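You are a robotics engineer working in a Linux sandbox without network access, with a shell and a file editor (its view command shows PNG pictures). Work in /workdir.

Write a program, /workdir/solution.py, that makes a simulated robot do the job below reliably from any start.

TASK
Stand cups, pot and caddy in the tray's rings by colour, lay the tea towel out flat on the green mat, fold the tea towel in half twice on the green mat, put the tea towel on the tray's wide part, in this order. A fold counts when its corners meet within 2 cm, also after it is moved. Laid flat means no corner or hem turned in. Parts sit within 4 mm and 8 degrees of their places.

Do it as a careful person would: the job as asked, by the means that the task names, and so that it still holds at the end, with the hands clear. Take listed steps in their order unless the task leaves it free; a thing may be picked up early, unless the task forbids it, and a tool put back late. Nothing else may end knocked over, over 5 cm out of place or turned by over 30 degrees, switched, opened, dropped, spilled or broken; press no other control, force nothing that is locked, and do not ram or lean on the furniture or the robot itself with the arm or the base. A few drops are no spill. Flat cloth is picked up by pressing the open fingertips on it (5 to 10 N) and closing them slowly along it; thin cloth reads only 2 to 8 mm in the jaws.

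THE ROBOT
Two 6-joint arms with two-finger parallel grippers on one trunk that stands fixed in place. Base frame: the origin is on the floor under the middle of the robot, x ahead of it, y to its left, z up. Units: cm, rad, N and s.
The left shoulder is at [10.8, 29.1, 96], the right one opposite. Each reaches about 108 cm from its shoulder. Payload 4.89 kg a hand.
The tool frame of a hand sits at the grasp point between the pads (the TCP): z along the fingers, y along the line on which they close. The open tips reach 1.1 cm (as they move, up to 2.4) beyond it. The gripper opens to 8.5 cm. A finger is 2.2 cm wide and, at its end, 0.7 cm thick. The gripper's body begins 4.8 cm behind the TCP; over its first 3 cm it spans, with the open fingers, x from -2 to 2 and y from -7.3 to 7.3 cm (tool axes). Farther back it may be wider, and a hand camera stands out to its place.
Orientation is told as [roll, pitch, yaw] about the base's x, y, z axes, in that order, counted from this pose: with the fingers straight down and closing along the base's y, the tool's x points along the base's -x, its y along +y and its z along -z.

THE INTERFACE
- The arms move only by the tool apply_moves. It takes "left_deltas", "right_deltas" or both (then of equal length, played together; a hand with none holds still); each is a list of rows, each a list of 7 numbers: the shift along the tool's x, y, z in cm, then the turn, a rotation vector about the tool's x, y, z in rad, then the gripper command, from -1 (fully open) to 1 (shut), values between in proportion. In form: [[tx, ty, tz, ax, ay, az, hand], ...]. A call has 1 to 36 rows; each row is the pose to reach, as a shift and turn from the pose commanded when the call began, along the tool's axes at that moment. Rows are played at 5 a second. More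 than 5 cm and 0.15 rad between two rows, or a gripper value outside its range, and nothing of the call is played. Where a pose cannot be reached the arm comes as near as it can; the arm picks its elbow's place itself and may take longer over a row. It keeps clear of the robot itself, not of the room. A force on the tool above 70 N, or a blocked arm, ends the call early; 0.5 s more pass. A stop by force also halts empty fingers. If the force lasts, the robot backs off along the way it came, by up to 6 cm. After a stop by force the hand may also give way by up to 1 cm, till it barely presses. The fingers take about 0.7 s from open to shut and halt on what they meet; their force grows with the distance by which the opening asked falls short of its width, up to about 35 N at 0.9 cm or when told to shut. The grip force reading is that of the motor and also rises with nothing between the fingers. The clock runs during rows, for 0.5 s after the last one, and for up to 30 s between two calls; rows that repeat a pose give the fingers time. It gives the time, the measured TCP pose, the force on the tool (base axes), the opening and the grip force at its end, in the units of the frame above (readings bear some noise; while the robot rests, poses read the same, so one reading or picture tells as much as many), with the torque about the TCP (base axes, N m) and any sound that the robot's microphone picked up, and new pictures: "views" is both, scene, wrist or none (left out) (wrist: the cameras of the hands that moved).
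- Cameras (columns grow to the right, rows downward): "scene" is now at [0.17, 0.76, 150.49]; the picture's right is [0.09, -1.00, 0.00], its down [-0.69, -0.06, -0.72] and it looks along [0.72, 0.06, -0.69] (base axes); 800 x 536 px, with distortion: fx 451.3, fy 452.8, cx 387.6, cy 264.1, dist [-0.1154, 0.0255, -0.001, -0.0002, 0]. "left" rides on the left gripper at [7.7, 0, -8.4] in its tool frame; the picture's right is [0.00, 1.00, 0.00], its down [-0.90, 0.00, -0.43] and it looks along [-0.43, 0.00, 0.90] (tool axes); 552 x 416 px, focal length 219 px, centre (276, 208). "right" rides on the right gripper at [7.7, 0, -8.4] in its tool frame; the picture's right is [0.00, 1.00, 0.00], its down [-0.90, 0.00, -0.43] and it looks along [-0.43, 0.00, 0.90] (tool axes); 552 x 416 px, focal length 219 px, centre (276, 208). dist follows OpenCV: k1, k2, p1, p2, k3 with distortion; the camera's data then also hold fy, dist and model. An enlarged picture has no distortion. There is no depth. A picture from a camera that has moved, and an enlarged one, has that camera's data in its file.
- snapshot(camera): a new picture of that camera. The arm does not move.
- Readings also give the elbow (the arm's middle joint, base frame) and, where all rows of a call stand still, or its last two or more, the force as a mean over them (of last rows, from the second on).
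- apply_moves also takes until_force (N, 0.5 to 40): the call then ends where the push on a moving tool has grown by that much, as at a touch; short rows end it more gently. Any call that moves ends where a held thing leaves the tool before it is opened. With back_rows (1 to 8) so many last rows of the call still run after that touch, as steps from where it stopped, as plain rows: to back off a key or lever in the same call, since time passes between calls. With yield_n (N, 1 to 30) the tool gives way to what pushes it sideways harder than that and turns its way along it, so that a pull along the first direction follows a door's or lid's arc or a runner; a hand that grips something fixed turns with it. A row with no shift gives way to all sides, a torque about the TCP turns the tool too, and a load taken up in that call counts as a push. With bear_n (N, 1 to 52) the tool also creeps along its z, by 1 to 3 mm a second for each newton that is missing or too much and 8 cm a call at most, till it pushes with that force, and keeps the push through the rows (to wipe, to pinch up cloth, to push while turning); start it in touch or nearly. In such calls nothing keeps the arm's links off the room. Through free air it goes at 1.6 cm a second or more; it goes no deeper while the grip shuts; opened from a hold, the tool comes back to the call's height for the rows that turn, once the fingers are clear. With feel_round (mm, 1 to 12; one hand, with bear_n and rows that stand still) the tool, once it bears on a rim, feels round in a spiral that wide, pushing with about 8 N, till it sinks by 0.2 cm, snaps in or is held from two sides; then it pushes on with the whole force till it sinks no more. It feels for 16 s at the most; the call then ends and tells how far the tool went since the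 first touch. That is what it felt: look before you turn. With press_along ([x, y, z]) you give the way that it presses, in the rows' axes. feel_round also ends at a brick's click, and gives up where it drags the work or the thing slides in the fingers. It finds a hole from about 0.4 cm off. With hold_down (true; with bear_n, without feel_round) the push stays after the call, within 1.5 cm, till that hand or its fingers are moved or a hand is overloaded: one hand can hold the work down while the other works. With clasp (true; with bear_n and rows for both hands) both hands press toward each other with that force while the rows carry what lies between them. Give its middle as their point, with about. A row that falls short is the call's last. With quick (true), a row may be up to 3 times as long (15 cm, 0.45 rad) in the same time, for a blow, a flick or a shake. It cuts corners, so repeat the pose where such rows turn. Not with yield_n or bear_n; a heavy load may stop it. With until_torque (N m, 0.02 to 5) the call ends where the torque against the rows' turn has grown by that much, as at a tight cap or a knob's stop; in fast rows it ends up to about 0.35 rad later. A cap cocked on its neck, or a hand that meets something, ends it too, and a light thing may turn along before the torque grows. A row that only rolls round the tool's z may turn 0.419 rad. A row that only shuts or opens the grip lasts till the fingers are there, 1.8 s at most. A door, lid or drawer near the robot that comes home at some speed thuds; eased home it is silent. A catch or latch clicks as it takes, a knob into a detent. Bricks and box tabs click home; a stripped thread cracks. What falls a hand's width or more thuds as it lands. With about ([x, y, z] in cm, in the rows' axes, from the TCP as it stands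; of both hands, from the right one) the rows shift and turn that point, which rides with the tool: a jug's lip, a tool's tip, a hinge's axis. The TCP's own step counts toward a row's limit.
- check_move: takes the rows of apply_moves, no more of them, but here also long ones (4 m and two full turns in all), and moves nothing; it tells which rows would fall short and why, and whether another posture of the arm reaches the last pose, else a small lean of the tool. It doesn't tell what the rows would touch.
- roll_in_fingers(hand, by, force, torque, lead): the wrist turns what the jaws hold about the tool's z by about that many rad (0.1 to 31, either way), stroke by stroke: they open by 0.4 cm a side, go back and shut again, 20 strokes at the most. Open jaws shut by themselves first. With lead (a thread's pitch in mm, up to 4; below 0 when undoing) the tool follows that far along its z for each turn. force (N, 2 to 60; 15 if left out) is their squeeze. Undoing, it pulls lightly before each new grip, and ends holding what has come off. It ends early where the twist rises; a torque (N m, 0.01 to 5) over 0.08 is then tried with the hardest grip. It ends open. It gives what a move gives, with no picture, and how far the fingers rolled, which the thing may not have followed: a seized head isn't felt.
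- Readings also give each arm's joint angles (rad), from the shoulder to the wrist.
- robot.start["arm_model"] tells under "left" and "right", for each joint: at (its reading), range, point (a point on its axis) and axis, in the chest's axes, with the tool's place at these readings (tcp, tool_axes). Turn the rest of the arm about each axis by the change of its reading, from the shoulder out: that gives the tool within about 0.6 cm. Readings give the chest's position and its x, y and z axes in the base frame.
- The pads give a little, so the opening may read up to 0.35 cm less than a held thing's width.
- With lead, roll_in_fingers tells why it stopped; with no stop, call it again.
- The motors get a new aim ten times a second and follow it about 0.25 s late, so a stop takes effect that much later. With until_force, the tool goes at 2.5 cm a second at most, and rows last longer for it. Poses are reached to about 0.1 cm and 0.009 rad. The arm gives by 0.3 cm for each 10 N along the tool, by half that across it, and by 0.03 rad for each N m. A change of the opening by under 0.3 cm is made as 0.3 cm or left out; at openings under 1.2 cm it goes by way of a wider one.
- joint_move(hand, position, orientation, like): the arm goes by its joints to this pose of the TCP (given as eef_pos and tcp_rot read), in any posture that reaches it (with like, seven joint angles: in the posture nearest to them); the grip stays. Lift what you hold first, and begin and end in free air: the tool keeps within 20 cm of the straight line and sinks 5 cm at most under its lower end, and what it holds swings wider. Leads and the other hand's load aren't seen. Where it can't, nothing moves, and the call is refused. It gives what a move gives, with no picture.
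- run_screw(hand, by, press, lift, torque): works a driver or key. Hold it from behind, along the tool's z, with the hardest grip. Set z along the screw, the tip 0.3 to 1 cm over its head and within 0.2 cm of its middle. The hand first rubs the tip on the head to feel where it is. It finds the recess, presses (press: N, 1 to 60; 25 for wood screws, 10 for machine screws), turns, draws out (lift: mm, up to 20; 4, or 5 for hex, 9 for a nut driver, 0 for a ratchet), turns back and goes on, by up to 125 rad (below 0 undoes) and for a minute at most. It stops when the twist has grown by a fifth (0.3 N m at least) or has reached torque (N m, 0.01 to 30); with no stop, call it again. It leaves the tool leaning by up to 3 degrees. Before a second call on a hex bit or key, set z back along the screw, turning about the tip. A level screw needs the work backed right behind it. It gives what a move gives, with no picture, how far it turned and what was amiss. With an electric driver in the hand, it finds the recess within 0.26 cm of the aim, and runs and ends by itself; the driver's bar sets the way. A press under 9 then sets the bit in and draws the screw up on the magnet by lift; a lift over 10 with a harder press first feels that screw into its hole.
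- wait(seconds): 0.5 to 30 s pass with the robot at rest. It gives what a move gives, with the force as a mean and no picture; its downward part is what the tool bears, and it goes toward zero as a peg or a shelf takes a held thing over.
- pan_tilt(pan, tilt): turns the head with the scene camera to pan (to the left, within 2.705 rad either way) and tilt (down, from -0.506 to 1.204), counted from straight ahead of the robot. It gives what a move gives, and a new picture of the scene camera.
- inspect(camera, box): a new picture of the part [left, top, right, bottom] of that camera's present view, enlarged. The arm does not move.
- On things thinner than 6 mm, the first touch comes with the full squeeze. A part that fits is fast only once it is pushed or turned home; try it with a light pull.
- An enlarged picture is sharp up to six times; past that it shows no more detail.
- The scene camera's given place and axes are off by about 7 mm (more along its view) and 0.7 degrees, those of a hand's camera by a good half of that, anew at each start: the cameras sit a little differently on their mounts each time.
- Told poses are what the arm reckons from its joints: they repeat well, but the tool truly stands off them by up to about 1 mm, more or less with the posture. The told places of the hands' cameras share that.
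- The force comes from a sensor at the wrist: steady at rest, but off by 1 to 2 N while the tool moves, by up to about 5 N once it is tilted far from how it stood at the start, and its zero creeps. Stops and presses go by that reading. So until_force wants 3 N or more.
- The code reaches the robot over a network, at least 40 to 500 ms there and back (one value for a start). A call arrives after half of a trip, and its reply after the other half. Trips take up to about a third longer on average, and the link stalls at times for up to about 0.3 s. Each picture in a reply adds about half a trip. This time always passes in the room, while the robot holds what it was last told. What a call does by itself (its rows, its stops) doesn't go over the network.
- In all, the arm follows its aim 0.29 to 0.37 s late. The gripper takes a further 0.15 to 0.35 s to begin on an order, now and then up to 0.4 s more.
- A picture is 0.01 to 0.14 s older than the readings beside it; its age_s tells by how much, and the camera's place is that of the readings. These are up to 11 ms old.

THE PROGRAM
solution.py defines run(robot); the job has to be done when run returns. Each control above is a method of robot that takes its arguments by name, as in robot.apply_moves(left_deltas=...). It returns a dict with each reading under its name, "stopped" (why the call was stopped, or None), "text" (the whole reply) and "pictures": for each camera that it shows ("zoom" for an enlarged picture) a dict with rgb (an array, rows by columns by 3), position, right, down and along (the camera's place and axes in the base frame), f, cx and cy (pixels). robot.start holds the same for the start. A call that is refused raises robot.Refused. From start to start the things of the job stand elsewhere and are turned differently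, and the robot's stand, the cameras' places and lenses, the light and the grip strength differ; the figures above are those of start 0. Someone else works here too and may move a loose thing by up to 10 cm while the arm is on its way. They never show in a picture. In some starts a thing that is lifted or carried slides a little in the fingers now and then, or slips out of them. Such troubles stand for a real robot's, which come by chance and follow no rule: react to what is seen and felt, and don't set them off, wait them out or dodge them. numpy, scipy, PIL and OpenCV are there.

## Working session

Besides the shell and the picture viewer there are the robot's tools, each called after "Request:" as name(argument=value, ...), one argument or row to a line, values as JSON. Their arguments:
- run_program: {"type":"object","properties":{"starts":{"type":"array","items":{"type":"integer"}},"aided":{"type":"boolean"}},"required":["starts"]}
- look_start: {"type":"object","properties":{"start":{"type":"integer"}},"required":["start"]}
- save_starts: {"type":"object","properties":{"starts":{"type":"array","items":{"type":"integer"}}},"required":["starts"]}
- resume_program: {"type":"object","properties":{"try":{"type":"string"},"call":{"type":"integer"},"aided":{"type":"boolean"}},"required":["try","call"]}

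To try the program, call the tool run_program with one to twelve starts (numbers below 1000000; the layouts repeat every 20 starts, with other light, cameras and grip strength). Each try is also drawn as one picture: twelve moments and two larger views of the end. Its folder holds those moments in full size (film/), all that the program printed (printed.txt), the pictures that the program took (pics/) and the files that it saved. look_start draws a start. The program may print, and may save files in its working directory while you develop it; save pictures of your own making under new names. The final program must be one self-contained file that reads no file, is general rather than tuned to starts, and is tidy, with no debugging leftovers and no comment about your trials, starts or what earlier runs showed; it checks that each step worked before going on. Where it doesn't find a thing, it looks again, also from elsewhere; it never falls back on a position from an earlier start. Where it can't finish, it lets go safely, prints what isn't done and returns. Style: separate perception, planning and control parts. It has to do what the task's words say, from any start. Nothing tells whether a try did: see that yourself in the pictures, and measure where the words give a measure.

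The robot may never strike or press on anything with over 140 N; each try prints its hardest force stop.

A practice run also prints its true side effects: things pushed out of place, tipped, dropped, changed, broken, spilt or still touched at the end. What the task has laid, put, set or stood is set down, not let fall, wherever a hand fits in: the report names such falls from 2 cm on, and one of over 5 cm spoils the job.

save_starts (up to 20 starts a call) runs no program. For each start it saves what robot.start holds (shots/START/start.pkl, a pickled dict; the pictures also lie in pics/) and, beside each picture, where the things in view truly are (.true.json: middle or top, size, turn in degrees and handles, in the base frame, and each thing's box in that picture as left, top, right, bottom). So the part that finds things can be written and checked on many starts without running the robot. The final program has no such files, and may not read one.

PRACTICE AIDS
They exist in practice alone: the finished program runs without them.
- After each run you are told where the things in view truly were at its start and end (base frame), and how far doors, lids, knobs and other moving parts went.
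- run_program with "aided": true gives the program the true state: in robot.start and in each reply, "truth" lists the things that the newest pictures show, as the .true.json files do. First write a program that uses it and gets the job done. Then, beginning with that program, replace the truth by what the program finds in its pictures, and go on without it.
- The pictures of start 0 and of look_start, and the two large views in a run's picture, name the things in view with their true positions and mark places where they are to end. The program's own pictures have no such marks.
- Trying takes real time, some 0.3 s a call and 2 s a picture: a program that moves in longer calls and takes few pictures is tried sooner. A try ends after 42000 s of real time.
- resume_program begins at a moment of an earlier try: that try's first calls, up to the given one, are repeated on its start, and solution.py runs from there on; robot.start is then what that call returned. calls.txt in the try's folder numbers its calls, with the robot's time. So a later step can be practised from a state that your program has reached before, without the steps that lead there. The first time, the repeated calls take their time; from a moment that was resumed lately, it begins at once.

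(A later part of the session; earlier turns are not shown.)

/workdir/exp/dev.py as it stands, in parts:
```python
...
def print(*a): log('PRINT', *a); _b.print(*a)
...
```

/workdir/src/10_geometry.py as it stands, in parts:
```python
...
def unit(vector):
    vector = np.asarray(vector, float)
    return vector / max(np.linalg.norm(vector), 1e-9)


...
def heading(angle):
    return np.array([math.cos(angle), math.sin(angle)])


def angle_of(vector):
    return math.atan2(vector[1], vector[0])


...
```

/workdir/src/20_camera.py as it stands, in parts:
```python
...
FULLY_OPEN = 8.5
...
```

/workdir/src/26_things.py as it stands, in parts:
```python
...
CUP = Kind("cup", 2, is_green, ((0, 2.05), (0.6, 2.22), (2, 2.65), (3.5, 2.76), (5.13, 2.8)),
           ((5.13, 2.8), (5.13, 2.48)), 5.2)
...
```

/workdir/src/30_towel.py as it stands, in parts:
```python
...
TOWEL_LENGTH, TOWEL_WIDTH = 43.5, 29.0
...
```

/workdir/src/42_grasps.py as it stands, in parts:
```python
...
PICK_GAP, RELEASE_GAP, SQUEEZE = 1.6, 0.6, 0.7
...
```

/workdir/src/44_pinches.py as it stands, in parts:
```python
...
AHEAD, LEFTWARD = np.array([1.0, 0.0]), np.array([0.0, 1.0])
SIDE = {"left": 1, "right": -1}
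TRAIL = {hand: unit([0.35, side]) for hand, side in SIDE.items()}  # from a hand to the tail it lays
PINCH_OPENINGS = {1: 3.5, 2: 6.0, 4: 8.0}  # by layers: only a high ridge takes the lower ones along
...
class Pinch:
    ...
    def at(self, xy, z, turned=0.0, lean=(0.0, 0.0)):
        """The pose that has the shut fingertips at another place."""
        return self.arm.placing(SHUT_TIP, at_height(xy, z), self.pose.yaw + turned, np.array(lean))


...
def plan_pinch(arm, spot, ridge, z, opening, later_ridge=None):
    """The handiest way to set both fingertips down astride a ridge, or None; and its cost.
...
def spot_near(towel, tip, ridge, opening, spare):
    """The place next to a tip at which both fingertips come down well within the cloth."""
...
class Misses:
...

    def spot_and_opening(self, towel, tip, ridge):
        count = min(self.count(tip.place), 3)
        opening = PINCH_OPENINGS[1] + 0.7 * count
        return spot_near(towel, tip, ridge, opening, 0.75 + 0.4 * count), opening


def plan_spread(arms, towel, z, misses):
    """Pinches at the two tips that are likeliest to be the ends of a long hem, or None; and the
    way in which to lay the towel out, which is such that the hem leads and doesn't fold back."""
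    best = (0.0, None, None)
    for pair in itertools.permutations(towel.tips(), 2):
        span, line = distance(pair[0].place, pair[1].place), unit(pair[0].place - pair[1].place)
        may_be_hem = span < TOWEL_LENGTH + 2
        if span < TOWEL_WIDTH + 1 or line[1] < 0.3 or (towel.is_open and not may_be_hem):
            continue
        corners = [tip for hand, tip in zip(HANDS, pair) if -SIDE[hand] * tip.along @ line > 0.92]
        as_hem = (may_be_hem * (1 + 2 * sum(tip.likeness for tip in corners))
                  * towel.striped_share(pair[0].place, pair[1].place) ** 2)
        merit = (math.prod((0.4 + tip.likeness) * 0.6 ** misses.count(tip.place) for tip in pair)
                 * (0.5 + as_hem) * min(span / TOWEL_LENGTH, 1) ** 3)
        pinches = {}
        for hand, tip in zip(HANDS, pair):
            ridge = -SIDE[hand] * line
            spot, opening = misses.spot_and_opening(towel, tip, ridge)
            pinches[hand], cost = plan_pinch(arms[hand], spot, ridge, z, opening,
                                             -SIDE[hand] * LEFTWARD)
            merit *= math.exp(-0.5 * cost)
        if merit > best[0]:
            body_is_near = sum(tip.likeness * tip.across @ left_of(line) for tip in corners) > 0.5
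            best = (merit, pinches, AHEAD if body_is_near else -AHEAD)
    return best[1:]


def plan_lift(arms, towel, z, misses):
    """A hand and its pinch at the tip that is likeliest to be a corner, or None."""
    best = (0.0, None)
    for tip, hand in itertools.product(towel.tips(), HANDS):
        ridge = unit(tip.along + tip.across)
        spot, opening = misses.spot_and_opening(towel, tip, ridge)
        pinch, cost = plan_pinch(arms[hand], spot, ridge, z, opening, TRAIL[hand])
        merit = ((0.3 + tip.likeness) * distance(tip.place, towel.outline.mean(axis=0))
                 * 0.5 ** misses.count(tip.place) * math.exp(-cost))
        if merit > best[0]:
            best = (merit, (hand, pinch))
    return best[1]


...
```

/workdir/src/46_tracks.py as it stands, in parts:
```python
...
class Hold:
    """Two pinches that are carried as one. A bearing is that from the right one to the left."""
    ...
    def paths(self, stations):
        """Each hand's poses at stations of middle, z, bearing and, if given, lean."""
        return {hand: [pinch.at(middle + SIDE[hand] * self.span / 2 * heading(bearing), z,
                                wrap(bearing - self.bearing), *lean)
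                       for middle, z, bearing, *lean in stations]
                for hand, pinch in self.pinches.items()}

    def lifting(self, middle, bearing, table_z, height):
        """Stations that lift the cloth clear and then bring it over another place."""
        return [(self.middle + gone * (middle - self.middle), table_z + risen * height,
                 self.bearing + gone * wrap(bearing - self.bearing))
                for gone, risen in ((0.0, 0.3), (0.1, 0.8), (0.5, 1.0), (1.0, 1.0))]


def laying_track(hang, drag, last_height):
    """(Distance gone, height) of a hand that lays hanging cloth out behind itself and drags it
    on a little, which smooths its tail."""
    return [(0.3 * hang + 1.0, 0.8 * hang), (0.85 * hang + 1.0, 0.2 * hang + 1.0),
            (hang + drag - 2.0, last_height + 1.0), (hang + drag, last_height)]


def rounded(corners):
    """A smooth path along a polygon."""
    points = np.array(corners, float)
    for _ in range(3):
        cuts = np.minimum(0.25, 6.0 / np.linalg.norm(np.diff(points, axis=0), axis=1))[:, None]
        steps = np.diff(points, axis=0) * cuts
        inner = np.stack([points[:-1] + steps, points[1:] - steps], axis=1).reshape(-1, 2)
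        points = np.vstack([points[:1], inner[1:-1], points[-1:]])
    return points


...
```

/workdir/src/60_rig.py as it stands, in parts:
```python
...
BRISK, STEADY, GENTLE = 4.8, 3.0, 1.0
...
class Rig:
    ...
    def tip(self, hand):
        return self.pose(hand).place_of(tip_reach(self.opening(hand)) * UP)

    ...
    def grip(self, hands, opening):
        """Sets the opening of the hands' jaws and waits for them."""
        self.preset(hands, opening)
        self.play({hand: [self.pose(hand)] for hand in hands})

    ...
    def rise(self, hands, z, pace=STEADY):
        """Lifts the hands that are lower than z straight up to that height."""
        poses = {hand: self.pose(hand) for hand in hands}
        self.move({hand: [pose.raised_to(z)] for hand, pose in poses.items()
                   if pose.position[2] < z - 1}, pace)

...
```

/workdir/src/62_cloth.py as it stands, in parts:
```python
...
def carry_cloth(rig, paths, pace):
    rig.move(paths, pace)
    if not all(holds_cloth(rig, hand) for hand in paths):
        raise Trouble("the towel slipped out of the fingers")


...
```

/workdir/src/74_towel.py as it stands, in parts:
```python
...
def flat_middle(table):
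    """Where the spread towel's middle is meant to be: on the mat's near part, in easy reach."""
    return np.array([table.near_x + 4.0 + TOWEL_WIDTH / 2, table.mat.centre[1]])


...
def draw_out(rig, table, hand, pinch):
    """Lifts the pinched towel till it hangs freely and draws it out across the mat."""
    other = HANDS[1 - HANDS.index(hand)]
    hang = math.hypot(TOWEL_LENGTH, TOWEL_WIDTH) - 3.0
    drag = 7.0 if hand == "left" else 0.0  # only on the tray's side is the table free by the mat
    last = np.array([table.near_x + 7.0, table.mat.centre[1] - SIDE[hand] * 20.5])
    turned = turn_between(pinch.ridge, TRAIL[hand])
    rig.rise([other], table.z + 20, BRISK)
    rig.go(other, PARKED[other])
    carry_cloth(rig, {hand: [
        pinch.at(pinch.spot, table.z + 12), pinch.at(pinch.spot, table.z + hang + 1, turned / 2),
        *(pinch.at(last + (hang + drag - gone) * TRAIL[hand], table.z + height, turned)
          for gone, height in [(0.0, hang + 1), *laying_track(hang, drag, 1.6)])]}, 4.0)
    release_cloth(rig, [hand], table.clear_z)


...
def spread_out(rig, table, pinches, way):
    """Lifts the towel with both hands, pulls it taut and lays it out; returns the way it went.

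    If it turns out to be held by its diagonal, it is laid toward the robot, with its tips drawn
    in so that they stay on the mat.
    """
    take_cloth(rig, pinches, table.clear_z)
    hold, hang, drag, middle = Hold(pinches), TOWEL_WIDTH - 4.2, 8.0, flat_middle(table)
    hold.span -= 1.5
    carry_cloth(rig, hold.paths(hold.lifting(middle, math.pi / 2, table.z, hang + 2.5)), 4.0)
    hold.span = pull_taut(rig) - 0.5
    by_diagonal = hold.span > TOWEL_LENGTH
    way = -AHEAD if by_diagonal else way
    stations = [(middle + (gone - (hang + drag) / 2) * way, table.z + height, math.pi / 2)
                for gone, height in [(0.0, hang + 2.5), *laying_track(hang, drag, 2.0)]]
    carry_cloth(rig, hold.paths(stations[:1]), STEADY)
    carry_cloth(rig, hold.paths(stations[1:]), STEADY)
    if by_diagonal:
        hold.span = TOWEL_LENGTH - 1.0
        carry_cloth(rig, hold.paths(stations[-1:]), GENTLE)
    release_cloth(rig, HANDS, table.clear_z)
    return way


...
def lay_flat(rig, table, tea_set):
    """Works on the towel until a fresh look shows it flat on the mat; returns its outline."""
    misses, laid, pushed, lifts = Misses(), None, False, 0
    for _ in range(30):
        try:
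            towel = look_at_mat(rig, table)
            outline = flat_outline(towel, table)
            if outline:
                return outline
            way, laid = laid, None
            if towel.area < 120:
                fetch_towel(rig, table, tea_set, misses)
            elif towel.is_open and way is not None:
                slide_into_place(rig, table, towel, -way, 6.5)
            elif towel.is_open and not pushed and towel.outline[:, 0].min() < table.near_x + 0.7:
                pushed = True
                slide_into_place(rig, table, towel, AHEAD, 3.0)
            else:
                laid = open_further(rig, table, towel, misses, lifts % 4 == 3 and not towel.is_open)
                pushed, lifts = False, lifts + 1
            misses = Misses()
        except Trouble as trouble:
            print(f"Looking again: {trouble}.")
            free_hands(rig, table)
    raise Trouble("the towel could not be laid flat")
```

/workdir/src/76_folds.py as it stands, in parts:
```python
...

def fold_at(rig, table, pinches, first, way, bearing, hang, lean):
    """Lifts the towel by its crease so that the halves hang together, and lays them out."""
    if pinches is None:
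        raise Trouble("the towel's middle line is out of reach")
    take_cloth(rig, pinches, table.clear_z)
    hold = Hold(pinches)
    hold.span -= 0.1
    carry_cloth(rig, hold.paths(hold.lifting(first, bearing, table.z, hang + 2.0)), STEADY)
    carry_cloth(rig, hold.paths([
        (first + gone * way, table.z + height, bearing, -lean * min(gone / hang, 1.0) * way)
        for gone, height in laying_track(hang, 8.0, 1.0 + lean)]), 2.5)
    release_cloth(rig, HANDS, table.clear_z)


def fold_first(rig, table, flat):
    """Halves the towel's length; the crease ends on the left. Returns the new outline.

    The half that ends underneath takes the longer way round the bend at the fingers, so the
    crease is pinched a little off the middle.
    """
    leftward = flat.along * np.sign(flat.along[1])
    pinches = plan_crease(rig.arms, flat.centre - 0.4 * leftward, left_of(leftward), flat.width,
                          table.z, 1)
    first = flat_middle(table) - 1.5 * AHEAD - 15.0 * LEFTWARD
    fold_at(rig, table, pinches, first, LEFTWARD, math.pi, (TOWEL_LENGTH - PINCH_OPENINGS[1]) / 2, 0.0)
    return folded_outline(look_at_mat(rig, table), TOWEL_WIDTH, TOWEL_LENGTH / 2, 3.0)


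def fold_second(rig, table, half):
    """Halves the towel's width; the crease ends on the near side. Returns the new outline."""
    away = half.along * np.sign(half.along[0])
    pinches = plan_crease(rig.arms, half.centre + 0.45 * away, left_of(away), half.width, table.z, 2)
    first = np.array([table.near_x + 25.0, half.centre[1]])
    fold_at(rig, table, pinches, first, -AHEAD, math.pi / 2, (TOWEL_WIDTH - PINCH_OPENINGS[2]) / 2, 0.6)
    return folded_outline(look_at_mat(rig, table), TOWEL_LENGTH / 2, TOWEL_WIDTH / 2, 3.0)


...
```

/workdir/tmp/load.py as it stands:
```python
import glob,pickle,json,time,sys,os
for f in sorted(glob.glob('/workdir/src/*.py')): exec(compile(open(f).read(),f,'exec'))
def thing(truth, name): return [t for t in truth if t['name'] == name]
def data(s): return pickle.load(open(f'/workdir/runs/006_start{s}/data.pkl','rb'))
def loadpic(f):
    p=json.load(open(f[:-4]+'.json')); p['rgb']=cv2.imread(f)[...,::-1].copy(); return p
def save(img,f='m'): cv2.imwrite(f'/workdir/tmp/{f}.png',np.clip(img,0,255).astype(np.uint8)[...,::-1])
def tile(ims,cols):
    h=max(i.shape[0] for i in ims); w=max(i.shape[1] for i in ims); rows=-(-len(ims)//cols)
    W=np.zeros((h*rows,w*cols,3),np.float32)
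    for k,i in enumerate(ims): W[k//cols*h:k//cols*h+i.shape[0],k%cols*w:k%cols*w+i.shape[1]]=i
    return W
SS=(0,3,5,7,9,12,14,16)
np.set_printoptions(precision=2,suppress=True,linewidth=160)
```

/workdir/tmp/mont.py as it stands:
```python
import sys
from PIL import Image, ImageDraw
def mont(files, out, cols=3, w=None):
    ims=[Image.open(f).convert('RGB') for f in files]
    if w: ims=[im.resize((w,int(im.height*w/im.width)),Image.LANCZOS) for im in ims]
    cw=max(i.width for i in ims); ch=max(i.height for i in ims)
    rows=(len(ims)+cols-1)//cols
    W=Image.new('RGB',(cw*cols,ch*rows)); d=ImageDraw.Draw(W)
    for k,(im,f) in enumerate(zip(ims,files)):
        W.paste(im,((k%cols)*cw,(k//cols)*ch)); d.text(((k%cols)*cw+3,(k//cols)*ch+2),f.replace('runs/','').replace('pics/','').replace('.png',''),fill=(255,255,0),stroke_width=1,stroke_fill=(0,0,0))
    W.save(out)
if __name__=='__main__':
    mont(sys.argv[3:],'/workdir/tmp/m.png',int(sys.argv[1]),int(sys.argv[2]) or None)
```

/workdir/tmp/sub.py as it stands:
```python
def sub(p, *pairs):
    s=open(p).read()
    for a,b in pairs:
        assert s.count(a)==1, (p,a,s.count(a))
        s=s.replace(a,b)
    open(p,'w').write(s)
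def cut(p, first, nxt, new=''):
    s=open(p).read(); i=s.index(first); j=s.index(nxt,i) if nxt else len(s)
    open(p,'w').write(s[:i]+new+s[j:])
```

View /workdir/tmp/m.png

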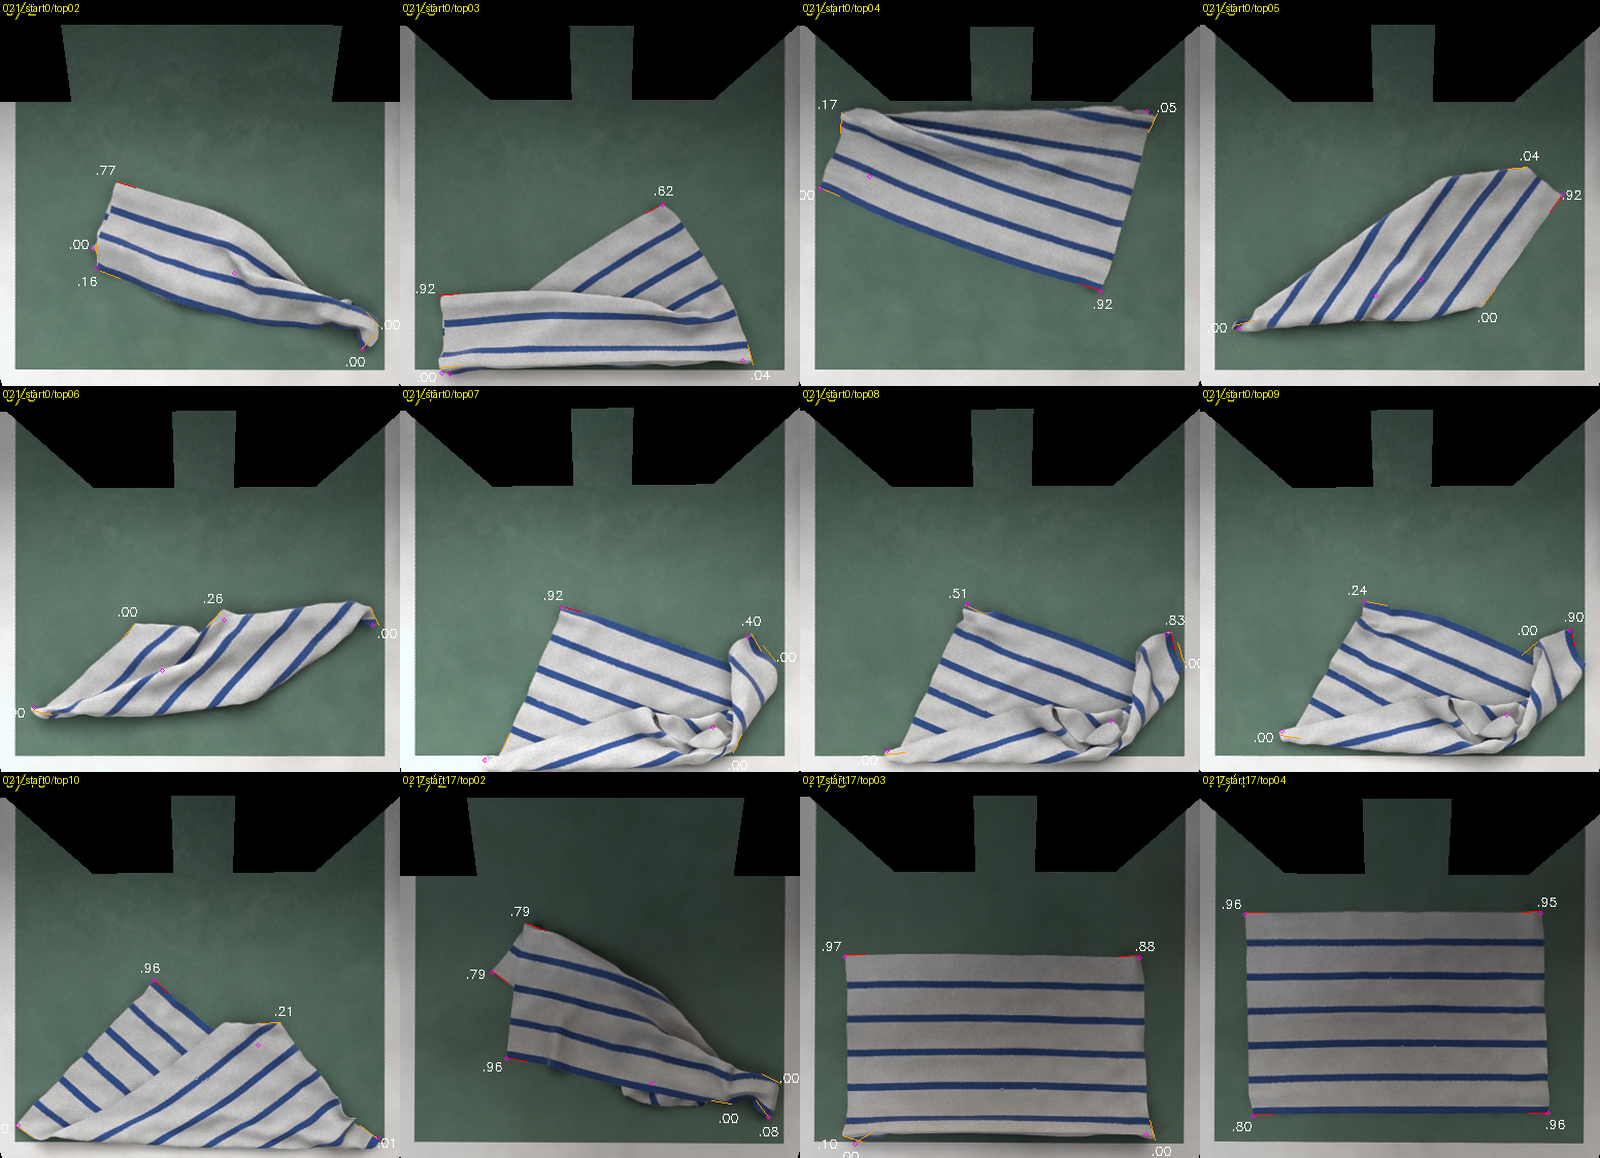

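```bash
cd /workdir; grep -E '^(16[89]|17[0-9]|18[0-9]) ' runs/021_start0/log.txt | cut -c1-220; cat tmp/t_sp.py tmp/sub.py tmp/dry.py
```

```text
168 pic right towel [[80.4, -36.8, 73.6], [67.3, -31.7, 72.8], [62.4, 1.5, 73.0], [84.7, -9.8, 72.1]] 0.52 75.9
169 real 4172 t 491.4 n15 l [82.09, -10.26, 77.65] [-0.01 -0.2  -1.82] F[-0.4, -1.0, 0.4] w3.56 g0.0 r [74.88, -38.61, 77.76] [ 0.01 -0.    1.31] F[0.2, 0.3, 0.1] w3.52 g0.1 
170 real 4190 t 493.6 n6 l [82.2, -10.32, 74.89] [-0.   -0.2  -1.83] F[-0.5, -0.7, 0.2] w3.56 g0.0 r [75.03, -38.68, 74.69] [-0.01  0.    1.32] F[0.2, -0.1, 1.6] w3.52 g0.1 
171 real 4349 t 502.9 n11 l [82.14, -10.52, 74.73] [ 0.   -0.2  -1.83] F[-0.8, -1.7, 8.2] w0.36 g3.8 r [75.04, -38.65, 74.67] [-0.    0.    1.32] F[-0.6, 0.6, 6.4] w0.0 g28.1 
172 real 4387 t 505.3 n1 l [82.13, -10.52, 74.75] [ 0.   -0.2  -1.83] F[-0.5, -0.8, 0.1] w2.76 g0.0 r [75.04, -38.65, 74.74] [-0.    0.    1.32] F[0.9, 0.4, 0.5] w2.79 g0.0 
173 real 4407 t 507.3 n5 l [82.41, -9.5, 79.12] [-0.   -0.2  -1.83] F[-0.1, -0.9, -0.1] w2.76 g0.1 r [74.98, -38.63, 79.34] [-0.    0.    1.32] F[0.2, 0.2, -0.8] w2.79 g0.1 
174 real 4412 t 509.0 n4 l [82.42, -9.52, 85.03] [ 0.   -0.2  -1.83] F[-0.4, -0.6, -0.1] w2.76 g0.0 r [75.02, -38.63, 85.03] [-0.    0.    1.32] F[0.6, 0.0, -0.9] w2.79 g0.0 
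175 real 4425 t 512.6 n13 l [67.82, 33.86, 96.0] [-0.   0.  -0.6] F[-0.1, -1.1, -0.6] w2.76 g0.0 r [77.87, -15.22, 114.04] [ 0.   -0.01  0.  ] F[0.8, 0.6, -0.7] w2.79 g0.0 
176 pic right towel [[80.8, -39.5, 73.7], [68.1, -31.3, 72.7], [63.8, 1.2, 73.0], [85.2, -10.5, 72.1]] 0.51 75.7
177 real 4441 t 517.2 n15 l [80.78, -11.9, 77.83] [-0.  -0.1 -1.7] F[-0.4, -0.8, 0.1] w4.24 g0.0 r [77.93, -38.49, 77.84] [0.01 0.   1.43] F[0.2, 0.7, 1.0] w3.48 g0.1 
178 real 4455 t 519.4 n6 l [80.75, -11.9, 74.62] [ 0.  -0.1 -1.7] F[-0.8, -0.4, 0.3] w4.24 g0.1 r [78.02, -38.49, 74.67] [-0.01  0.    1.44] F[0.8, 0.2, 0.6] w3.48 g0.2 
179 real 4578 t 526.9 n12 l [80.72, -11.97, 74.68] [ 0.01 -0.1  -1.7 ] F[-1.4, -0.5, 7.4] w0.29 g34.8 r [78.11, -38.49, 74.52] [-0.01 -0.    1.44] F[1.0, 0.5, 7.4] w0.0 g28.2 
180 real 4617 t 529.3 n1 l [80.72, -11.96, 74.63] [ 0.01 -0.1  -1.7 ] F[-0.3, -0.8, 0.5] w2.76 g0.0 r [78.1, -38.49, 74.52] [-0.01 -0.    1.44] F[0.2, 0.7, 1.4] w2.79 g0.0 
181 real 4638 t 531.3 n5 l [80.75, -11.42, 79.12] [ 0.01 -0.1  -1.7 ] F[-0.4, -1.2, 0.1] w2.76 g0.0 r [77.99, -38.49, 79.07] [-0.01 -0.    1.44] F[0.0, 0.0, 0.0] w2.79 g0.0 
182 real 4644 t 533.0 n4 l [80.78, -11.42, 85.01] [ 0.01 -0.1  -1.7 ] F[-0.5, -1.1, -0.5] w2.76 g0.1 r [78.0, -38.49, 85.0] [-0.01 -0.    1.44] F[0.5, 0.3, -0.4] w2.79 g0.0 
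183 real 4655 t 536.6 n13 l [68.09, 33.86, 96.09] [-0.    0.01 -0.6 ] F[-0.4, -1.0, -0.3] w2.76 g0.0 r [78.0, -15.11, 114.13] [-0.  0.  0.] F[0.5, 0.5, -0.5] w2.79 g0.1 
184 pic right towel [[81.3, -39.9, 73.1], [69.1, -30.7, 72.7], [66.7, 2.0, 73.1], [85.5, -10.1, 72.1]] 0.5 75.6
185 real 4678 t 541.7 n18 l [67.62, -3.35, 77.81] [ 0.    0.   -1.21] F[-0.5, -0.9, -0.4] w3.48 g0.2 r [77.63, -38.61, 77.65] [ 0.   -0.    1.92] F[0.7, 1.0, 0.5] w4.2 g0.0 
186 real 4694 t 543.9 n6 l [67.6, -3.36, 74.75] [ 0.    0.   -1.22] F[-0.7, -1.2, 0.0] w3.48 g0.1 r [77.74, -38.59, 74.62] [ 0.   -0.    1.92] F[0.4, 0.1, 0.5] w4.2 g0.0 
187 real 4819 t 552.4 n12 l [67.59, -3.44, 74.63] [ 0.   -0.01 -1.22] F[-0.7, -1.8, 9.2] w0.52 g5.6 r [77.77, -38.64, 74.57] [-0.    0.    1.93] F[1.3, 1.1, 7.5] w0.23 g34.4 
188 real 4869 t 556.5 n14 l [81.39, 2.42, 101.22] [-0.   0.  -1.5] F[-0.5, -0.8, 0.0] w0.2 g34.4 r [81.44, -32.71, 101.23] [ 0.   -0.    1.64] F[-0.1, 0.6, -0.4] w0.23 g34.7 
189 real 4929 t 561.7 n31 l [81.44, 7.8, 101.27] [-0.   0.  -1.5] F[-0.5, -3.0, -0.1] w0.2 g34.9 r [81.42, -38.19, 101.21] [ 0.   -0.01  1.64] F[0.3, 2.6, -0.1] w0.23 g34.8 stopped in row 22 (right hand): the force on th
exec(open('/workdir/tmp/load.py').read())
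import re
ims=[]
for run in sys.argv[1:]:
    st=pickle.load(open(f'/workdir/runs/{run}/state.pkl','rb')); table=Table(st['z'],Rectangle(**st['mat']))
    arms={h:Arm(st['start'],h) for h in HANDS}
    for f in sorted(glob.glob(f'/workdir/runs/{run}/pics/*zoom.png')):
        p=loadpic(f)
        if p['position'][2]>135 or p['position'][1]>table.left_y: continue
        tw=TowelView(View(p,st['mounts']['right'],st['whites']['right'],2.8),table.mat,table.z,is_green)
        if tw.area<120: continue
        t0=time.time(); r,w=plan_spread(arms,tw,table.z,Misses()); dt=time.time()-t0
        im=np.clip(tw.top.rgb*tw.top.seen[...,None],0,255).astype(np.uint8).copy()
        P=lambda p: tuple(int(round(v)) for v in ((p-tw.top.low)/tw.CELL)[::-1])
        txt=''
        if r:
            for h,q in r.items(): cv2.line(im,P(q.spot-1.75*left_of(q.ridge)),P(q.spot+1.75*left_of(q.ridge)),(255,0,0),3)
            txt=f"way {w[0]:.0f} str {tw.striped_share(r['left'].spot,r['right'].spot):.2f}"
        l=plan_lift(arms,tw,table.z,Misses())
        if l: cv2.circle(im,P(l[1].spot),5,(255,255,0),2)
        im=np.ascontiguousarray(im[::-1,::-1])[90:]; cv2.putText(im,txt+f' {dt:.1f}s',(4,14),0,0.5,(255,255,0)); ims.append(im)
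save(tile(ims,4))
def sub(p, *pairs):
    s=open(p).read()
    for a,b in pairs:
        assert s.count(a)==1, (p,a,s.count(a))
        s=s.replace(a,b)
    open(p,'w').write(s)
def cut(p, first, nxt, new=''):
    s=open(p).read(); i=s.index(first); j=s.index(nxt,i) if nxt else len(s)
    open(p,'w').write(s[:i]+new+s[j:])
exec(open('/workdir/tmp/load.py').read())
class Ref(Exception): pass
class Fake:
    Refused=Ref
    def __init__(s,start):
        s.start=start; s.r=dict(start); s.t=0; s.n=0; s.arms={h:Arm(start,h) for h in HANDS}
        s.p={h:Pose.from_readings(start[h+'_eef_pos'],start[h+'_tcp_rot'],0) for h in HANDS}; s.maxlean=0; s.gap=99; s.unreach=0; s.low=99
    def apply_moves(s,**kw):
        s.n+=1; tr={}
        for h in HANDS:
            rows=kw.get(h+'_deltas')
            if rows is None: continue
            assert 1<=len(rows)<=36, len(rows)
            b=s.p[h]; last=b; tr[h]=[]
            if kw.get('until_force')==3.0: rows=rows[:max(1,len(rows)//3)]
            for r in rows:
                pos=b.position+b.axes@r[:3]; ax=b.axes@turn(r[3:6]); assert -1<=r[6]<=1
                assert distance(pos,last.position)<5.0, ('step',distance(pos,last.position))
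                assert Rotation.from_matrix(last.axes.T@ax).magnitude()<0.15, 'turn'
                last=Pose.from_readings(pos,Rotation.from_matrix(ax@TOOL_DOWN).as_euler('xyz'),last.yaw); tr[h].append(last)
                s.maxlean=max(s.maxlean,np.linalg.norm(last.lean)); s.unreach+=not s.arms[h].reaches(last,0.5)
                if not s.arms[h].reaches(last,0.5) and len(sys.argv)>1: print('unreach',h,last.position,last.yaw,last.lean,[f.name for f in traceback.extract_stack()[1:-3]])
                c,rad=hand_shape((1-r[6])/2*8.5); s.low=min(s.low,(last.place_of(c)[:,2]-rad).min()-72)
            s.p[h]=last; n=len(rows)
            s.r[h+'_eef_pos']=list(last.position); s.r[h+'_tcp_rot']=list(Rotation.from_matrix(last.axes@TOOL_DOWN).as_euler('xyz'))
            s.r[h+'_width']=max(0.25,(1-rows[-1][6])/2*8.5); s.r[h+'_joint angles']=[0]*6+[last.yaw/s.arms[h].turns_yaw[6]]
        c,rad=hand_shape(3.0)
        for i in range(n):
            a,b=[(tr[h][i] if h in tr else s.p[h]).place_of(c) for h in HANDS]
            s.gap=min(s.gap,(np.linalg.norm(a[:,None]-b,axis=2)-rad[:,None]-rad).min())
        s.t+=n*0.2+0.8; s.r['stopped']='force' if kw.get('until_force')==3.0 else None; return dict(s.r)
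    def report(s,tag):
        o=f"{tag}: t{s.t:.0f} lean{s.maxlean:.2f} gap{s.gap:.0f} low{s.low:.1f}"+(f" UNREACH{s.unreach}" if s.unreach else ''); s.t=0;s.maxlean=0;s.gap=99;s.unreach=0;s.low=99; return o
class FV:
    rgb=None
    def __init__(s,rect,ground=(60,130,70)): s.rect=rect; s.g=np.float32(ground)
    def sample(s,im,pts):
        m=s.rect.margin(pts); v=((pts[...,:2]-s.rect.centre)@left_of(s.rect.along)+s.rect.width/2)%STRIPE_PITCH<STRIPE_WIDTH
        c=np.where(v[...,None],np.float32([50,80,170]),np.float32([220,220,220])); a=np.clip(m/0.2+.5,0,1)[...,None]
        return np.float32(a*c+(1-a)*s.g), np.ones(m.shape,bool)
NOW=[None]
_lam=look_at_mat
Rig.look=lambda self,cam,fr=None: FV(NOW[0])
sight_tray=lambda *a: None
import traceback
for L in (map(int,sys.argv[1:]) if len(sys.argv)>1 else range(20)):
    st=pickle.load(open(f'/workdir/shots/{L}/start.pkl','rb')); T={t['name']:t for f in glob.glob(f'/workdir/shots/{L}/pics/*scene*.true.json') for t in json.load(open(f))['things']}
    mat=[t for n,t in T.items() if 'mat' in n][0]; tr=T['tea tray']
    table=Table(72.0,Rectangle(np.array(mat['top'][:2]),LEFTWARD,54,52)); tray=Tray(np.array(tr['centre'][:2]),math.radians(tr['yaw']),72.0)
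    ts=TeaSet(tray,[CUP,CUP,POT,CADDY],[],np.zeros((0,2))); ts.things=[Thing(k,tray.seat(i)) for i,k in enumerate(ts.kinds)]
    f=Fake(st); rig=Rig(f); out=[]
    try:
        rig.park(HANDS); f.report('')
        tw=T['tea towel']; spot=np.array(tw['own_corners'])[:,:2]; spot=spot[np.argmax(spot[:,1])]
        p,_=plan_pinch(rig.arms['left'],spot,-LEFTWARD,72,3.5,TRAIL['left']); take_cloth(rig,{'left':p},table.clear_z); draw_out(rig,table,'left',p); out.append(f.report('fetch'))
        NOW[0]=Rectangle(np.array([table.near_x+15,table.mat.centre[1]]),unit([.35,1]),48,12)
        w=open_further(rig,table,look_at_mat(rig,table),Misses(),False); out.append(f.report(f'spread{w}'))
        NOW[0]=Rectangle(flat_middle(table),LEFTWARD,43.5,29); tv=look_at_mat(rig,table); ts_=[t for t in tv.tips() if t.place[0]>flat_middle(table)[0]]; tv.tips=lambda: ts_
        w=open_further(rig,table,tv,Misses(),False); out.append(f.report(f'spread{w}'))
        NOW[0]=Rectangle(np.array([table.near_x+14.5,table.mat.centre[1]]),LEFTWARD,43.5,25)
        slide_into_place(rig,table,look_at_mat(rig,table),AHEAD,6.5); out.append(f.report('slide'))
        NOW[0]=Rectangle(np.array([table.near_x+19.5,table.mat.centre[1]]),LEFTWARD,43.5,29)
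        flat=flat_outline(look_at_mat(rig,table),table); f.report('')
        NOW[0]=Rectangle(np.array([table.near_x+17,table.mat.centre[1]+2]),AHEAD,29,21.75)
        half=fold_first(rig,table,flat); out.append(f.report('f1'))
        NOW[0]=Rectangle(np.array([table.near_x+12,table.mat.centre[1]+2]),LEFTWARD,21.75,14.5)
        pk=fold_second(rig,table,half); out.append(f.report('f2'))
        tow_onto_tray(rig,table,ts,pk); out.append(f.report('tow'))
        look_at_wide_part(rig,tray); free_hands(rig,table); withdraw(rig); out.append(f.report('end'))
    except Exception as e:
        out.append(repr(e)+' '+' '.join(f.name for f in traceback.extract_tb(e.__traceback__)))
    print(L,table.mat.centre,*out,sep=' | ')
```

```bash
cd /workdir; ls runs/018_start1/pics/*.png | tail -8; python3 tmp/mont.py 3 520 $(ls runs/018_start1/pics/*.png | tail -6); grep -v SPREAD runs/018_start1/log.txt | cut -c1-150
```

```text
runs/018_start1/pics/164_zoom.png
runs/018_start1/pics/165_right.png
runs/018_start1/pics/171_zoom.png
runs/018_start1/pics/173_zoom.png
runs/018_start1/pics/175_zoom.png
runs/018_start1/pics/177_zoom.png
runs/018_start1/pics/182_zoom.png
  1 pic right towel [[61.0, -17.7, 72.2], [59.4, -18.9, 72.1], [59.3, -19.4, 72.1], [61.2, -17.9, 72.1]] 0.27 75.4
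  2 real 2565 t 276.5 n13 r [52.06, -16.49, 114.63] [ 0.  -0.5  1. ] F[-0.7, -0.8, -0.2] w3.05 g0.1 
  3 real 2577 t 279.6 n12 l [65.66, -0.99, 77.55] [ 0.   -0.    0.09] F[-0.4, -0.4, -0.1] w7.99 g0.0 
  4 real 2594 t 281.5 n6 l [65.72, -1.1, 73.65] [-0.   -0.    0.09] F[-0.9, -0.6, 1.2] w7.99 g0.9 
  5 real 2760 t 288.4 n24 l [65.81, -1.16, 74.73] [-0.01 -0.    0.09] F[-1.9, -2.5, 8.4] w0.53 g36.0 
  6 pic left towel [[60.9, -15.0, 72.2], [59.3, -16.0, 72.1], [59.1, -16.0, 72.3], [61.0, -15.2, 72.1]] 0.2 76.2
  7 real 2823 t 290.4 n6 l [65.64, -0.04, 80.99] [0.01 0.01 0.09] F[-0.6, -0.6, -1.0] w0.53 g35.7 
  8 pic scene towel [[59.8, -11.4, 72.3], [58.0, -12.0, 72.2], [57.9, -11.8, 72.3], [60.0, -11.6, 72.2]] 0.19 81.8
  9 real 2970 t 294.8 n18 l [92.88, 24.0, 81.32] [-0. -0. -0.] F[-0.9, -1.5, 0.0] w0.53 g35.7 
 10 pic scene towel [[87.4, 13.4, 72.3], [85.5, 12.9, 72.1], [85.2, 13.1, 72.1], [87.6, 13.0, 72.1]] 0.16 82.1
 11 real 3087 t 298.2 n13 l [92.91, 42.07, 75.74] [0. 0. 0.] F[-0.3, -0.2, 5.2] w0.53 g36.0 
 12 pic left towel [[86.4, 28.7, 72.7], [84.2, 28.5, 72.7], [83.7, 28.7, 72.7], [87.6, 27.3, 73.1]] 0.2 76.8
 13 real 3199 t 303.9 n18 l [92.88, 42.05, 74.14] [-0.01  0.   -0.  ] F[-0.9, -0.4, 2.9] w8.16 g0.7 
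 14 real 3222 t 305.8 n6 l [92.83, 41.93, 86.01] [-0.  0. -0.] F[-0.9, -0.7, -0.4] w8.11 g0.0 
 15 real 3230 t 307.5 n5 l [92.86, 35.28, 94.69] [ 0.   -0.    0.01] F[-0.7, -0.5, -0.3] w8.11 g0.1 
 16 pic left towel [[86.2, 27.1, 72.7], [84.0, 26.7, 72.7], [83.0, 26.6, 72.7], [87.3, 26.3, 72.8]] 0.26 76.0
END real 3231
```

View /workdir/tmp/m.png

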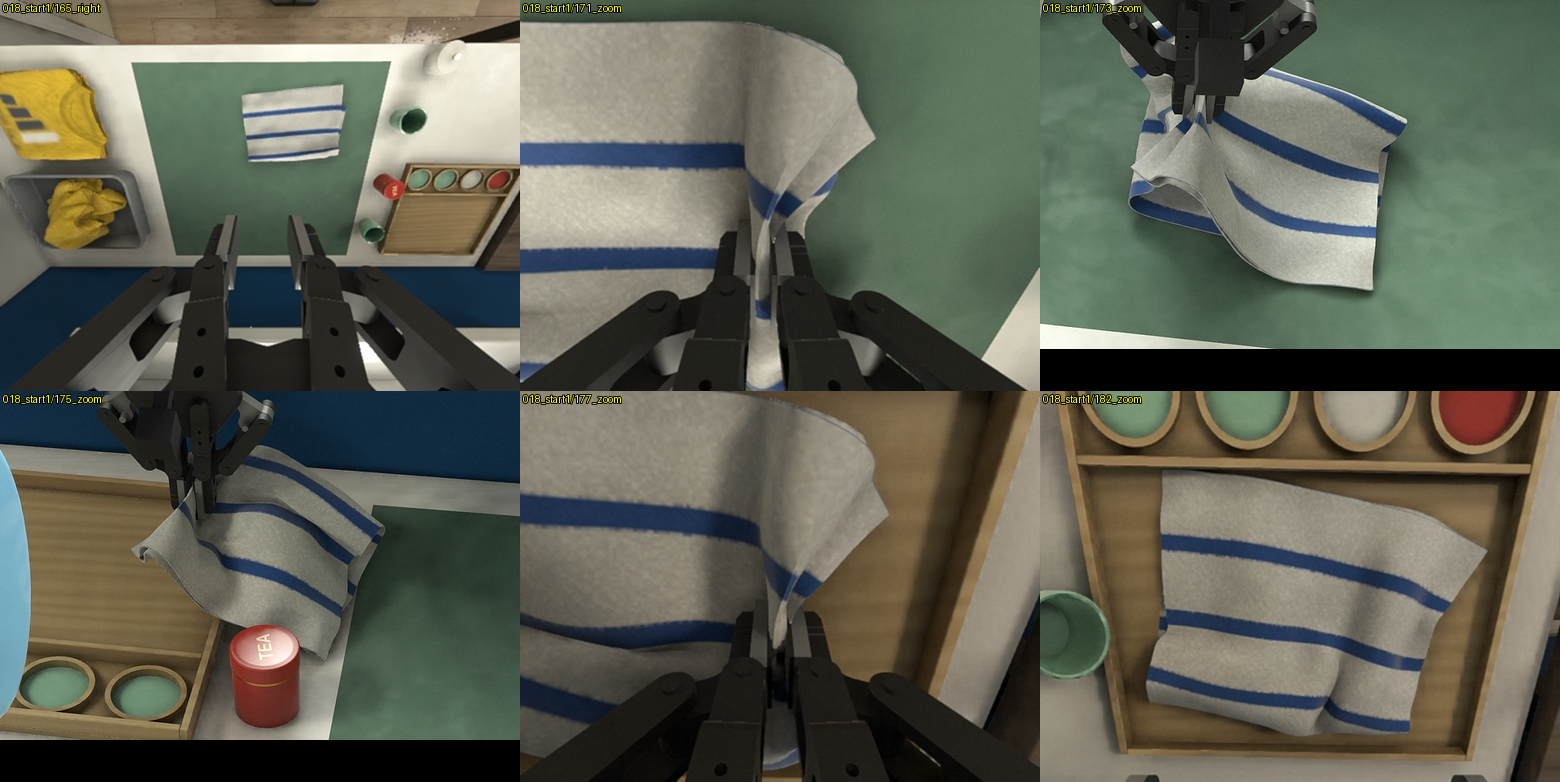

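```bash
cd /workdir; cp -r src old/src_ctx5; python3 - <<'E'
exec(open('tmp/sub.py').read())
cut('src/46_tracks.py','def laying_track','def rounded','''def laying_track(hang, travel, last_height):
    """(Distance gone, height) of a hand that lays hanging cloth out behind itself.

    The tail starts well clear and meets the table at a shallow angle, so that it isn't turned
    under. At the end the cloth is dragged a little, which smooths it.
    """
    return [(0.0, hang + 2.8), (9.0, hang - 1.6),
            (min(0.85 * hang + 6.0, travel - 4.0), 0.2 * hang + 1.0),
            (travel - 2.0, last_height + 1.0), (travel, last_height)]


''')
sub('src/74_towel.py',
('''    drag = 7.0 if hand == "left" else 0.0  # only on the tray's side is the table free by the mat
''','''    travel = hang + (7.0 if hand == "left" else 0.0)  # the table is free only on the tray's side
'''),
('''        *(pinch.at(last + (hang + drag - gone) * TRAIL[hand], table.z + height, turned)
          for gone, height in [(0.0, hang + 1), *laying_track(hang, drag, 1.6)])]}, 4.0)''',
'''        *(pinch.at(last + (travel - gone) * TRAIL[hand], table.z + height, turned)
          for gone, height in laying_track(hang - 1.0, travel, 1.6))]}, 4.0)'''),
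('''    hold, hang, drag, middle = Hold(pinches), TOWEL_WIDTH - 4.2, 8.0, flat_middle(table)
''','''    hold, hang, travel, middle = Hold(pinches), TOWEL_WIDTH - 2.2, 36.0, flat_middle(table)
'''),
("table.z, hang + 2.5)), 4.0)","table.z, hang + 2.8)), 4.0)"),
('''    stations = [(middle + (gone - (hang + drag) / 2) * way, table.z + height, math.pi / 2)
                for gone, height in [(0.0, hang + 2.5), *laying_track(hang, drag, 2.0)]]
''','''    stations = [(middle + (gone - travel + 16.0) * way, table.z + height, math.pi / 2)
                for gone, height in laying_track(hang, travel, 2.0)]
'''),
("lifts % 4 == 3 and not towel.is_open)","lifts % 6 == 5 and not towel.is_open)"),
)
sub('src/44_pinches.py',
("* min(span / TOWEL_LENGTH, 1) ** 3)","* min(span / TOWEL_LENGTH, 1.05) ** 4)"),
('''            ridge = -SIDE[hand] * line
            spot, opening = misses.spot_and_opening(towel, tip, ridge)
            pinches[hand], cost = plan_pinch(arms[hand], spot, ridge, z, opening,
                                             -SIDE[hand] * LEFTWARD)
''','''            pinches[hand], cost = plan_tip_pinch(arms[hand], towel, tip, -SIDE[hand] * line, z,
                                                 misses, -SIDE[hand] * LEFTWARD)
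'''),
('''        ridge = unit(tip.along + tip.across)
        spot, opening = misses.spot_and_opening(towel, tip, ridge)
        pinch, cost = plan_pinch(arms[hand], spot, ridge, z, opening, TRAIL[hand])
''','''        pinch, cost = plan_tip_pinch(arms[hand], towel, tip, unit(tip.along + tip.across), z,
                                     misses, TRAIL[hand])
'''),
('''    def spot_and_opening(self, towel, tip, ridge):
        count = min(self.count(tip.place), 3)
        opening = PINCH_OPENINGS[1] + 0.7 * count
        return spot_near(towel, tip, ridge, opening, 0.75 + 0.4 * count), opening
''','''
def plan_tip_pinch(arm, towel, tip, ridge, z, misses, later_ridge):
    """A pinch at a tip, and its cost. If the arm can't reach it otherwise, it is set askew."""
    count = min(misses.count(tip.place), 3)
    opening = PINCH_OPENINGS[1] + 0.7 * count
    for skew in (0.0, 0.3, -0.3, 0.6, -0.6):
        skewed = heading(angle_of(ridge) + skew)
        spot = spot_near(towel, tip, skewed, opening, 0.75 + 0.4 * count)
        pinch, cost = plan_pinch(arm, spot, skewed, z, opening, later_ridge)
        if pinch:
            return pinch, cost + abs(skew)
    return None, math.inf
'''))
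sub('src/76_folds.py',
('''def fold_at(rig, table, pinches, first, way, bearing, hang, lean):''','''def fold_at(rig, table, pinches, last, way, bearing, hang, lean):'''),
('''    hold = Hold(pinches)
    hold.span -= 0.1
    carry_cloth(rig, hold.paths(hold.lifting(first, bearing, table.z, hang + 2.0)), STEADY)
''','''    hold, travel = Hold(pinches), hang + 10.5
    hold.span -= 0.2
    first = last - travel * way
    carry_cloth(rig, hold.paths(hold.lifting(first, bearing, table.z, hang + 2.8)), STEADY)
'''),
("laying_track(hang, 8.0, 1.0 + lean)]), 2.5)","laying_track(hang, travel, 1.0 + lean)[1:]]), 2.5)"),
('''    first = flat_middle(table) - 1.5 * AHEAD - 15.0 * LEFTWARD
    fold_at(rig, table, pinches, first, LEFTWARD, math.pi, (TOWEL_LENGTH - PINCH_OPENINGS[1]) / 2, 0.0)
''','''    last = np.array([flat_middle(table)[0] - 1.5, min(-3.0, table.left_y - 6.0)])  # both hands reach
    fold_at(rig, table, pinches, last, LEFTWARD, math.pi, TOWEL_LENGTH / 2 - 0.7, 0.0)
'''),
("half.centre + 0.45 * away","half.centre + 0.3 * away"),
('''    first = np.array([table.near_x + 25.0, half.centre[1]])
    fold_at(rig, table, pinches, first, -AHEAD, math.pi / 2, (TOWEL_WIDTH - PINCH_OPENINGS[2]) / 2, 0.6)
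''','''    last = np.array([table.near_x + 5.5, half.centre[1]])
    fold_at(rig, table, pinches, last, -AHEAD, math.pi / 2, TOWEL_WIDTH / 2 - 2.0, 0.6)
'''))
sub('src/72_tea_set.py',
('''            print(f"Looking again: {trouble}.")
        rig.rise(["left"], table.z + 22)
''','''            print(f"Looking again: {trouble}.")
            rig.grip(["left"], min(max(rig.opening("left"), 2 * CUP.radius) + RELEASE_GAP, FULLY_OPEN))
        rig.rise(["left"], table.z + 22)
'''))
E
python3 tmp/dry.py 0 4 10 12 15 17 2>&1 | cut -c1-400; python3 tmp/t_sp.py 021_start0 021_start1
```

```text
0 | [ 89.  -15.2] | fetch: t25 lean0.44 gap14 low0.3 | spread[-1. -0.]: t31 lean0.60 gap14 low0.3 | spread[1. 0.]: t29 lean0.45 gap26 low0.3 | slide: t14 lean0.27 gap26 low0.4 | f1: t24 lean0.40 gap8 low0.3 | f2: t25 lean0.60 gap6 low-0.2 | tow: t30 lean0.12 gap35 low-0.5 | end: t8 lean0.12 gap83 low11.6
4 | [ 89.  -15.2] | fetch: t25 lean0.44 gap14 low0.3 | spread[-1. -0.]: t31 lean0.60 gap14 low0.3 | spread[1. 0.]: t29 lean0.45 gap26 low0.3 | slide: t14 lean0.27 gap26 low0.4 | f1: t24 lean0.40 gap8 low0.3 | f2: t25 lean0.60 gap6 low-0.2 | tow: t30 lean0.20 gap35 low-0.5 | end: t8 lean0.20 gap88 low11.2
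10 | [ 84.  -10.2] | fetch: t25 lean0.28 gap14 low0.3 | spread[-1. -0.]: t31 lean0.36 gap14 low0.3 | spread[1. 0.]: t29 lean0.04 gap26 low0.3 | slide: t14 lean0.04 gap26 low0.4 | f1: t25 lean0.28 gap9 low0.3 | f2: t25 lean0.60 gap6 low-0.2 | tow: t29 lean0.00 gap37 low-0.5 | end: t6 lean0.04 gap89 low13.2
12 | [ 84.  -15.2] | fetch: t25 lean0.32 gap11 low0.3 | spread[-1. -0.]: t31 lean0.44 gap11 low0.3 | spread[1. 0.]: t29 lean0.12 gap26 low0.3 | slide: t14 lean0.12 gap26 low0.4 | f1: t25 lean0.28 gap9 low0.3 | f2: t25 lean0.60 gap6 low-0.2 | tow: t28 lean0.00 gap33 low-0.5 | end: t6 lean0.00 gap81 low13.2
15 | [ 84.  -25.2] | fetch: t26 lean0.72 gap7 low0.1 | spread[-1. -0.]: t33 lean0.70 gap7 low0.3 | spread[1. 0.]: t29 lean0.35 gap27 low0.3 | slide: t14 lean0.27 gap27 low0.4 | f1: t24 lean0.32 gap9 low0.3 | f2: t25 lean0.60 gap6 low-0.2 | tow: t29 lean0.24 gap25 low-0.5 | end: t7 lean0.08 gap76 low13.1
17 | [ 84.  -25.2] | fetch: t26 lean0.72 gap7 low0.1 | spread[-1. -0.]: t33 lean0.70 gap7 low0.3 | spread[1. 0.]: t29 lean0.35 gap27 low0.3 | slide: t14 lean0.27 gap27 low0.4 | f1: t24 lean0.32 gap9 low0.3 | f2: t25 lean0.60 gap6 low-0.2 | tow: t30 lean0.24 gap25 low-0.5 | end: t8 lean0.24 gap71 low11.0
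```

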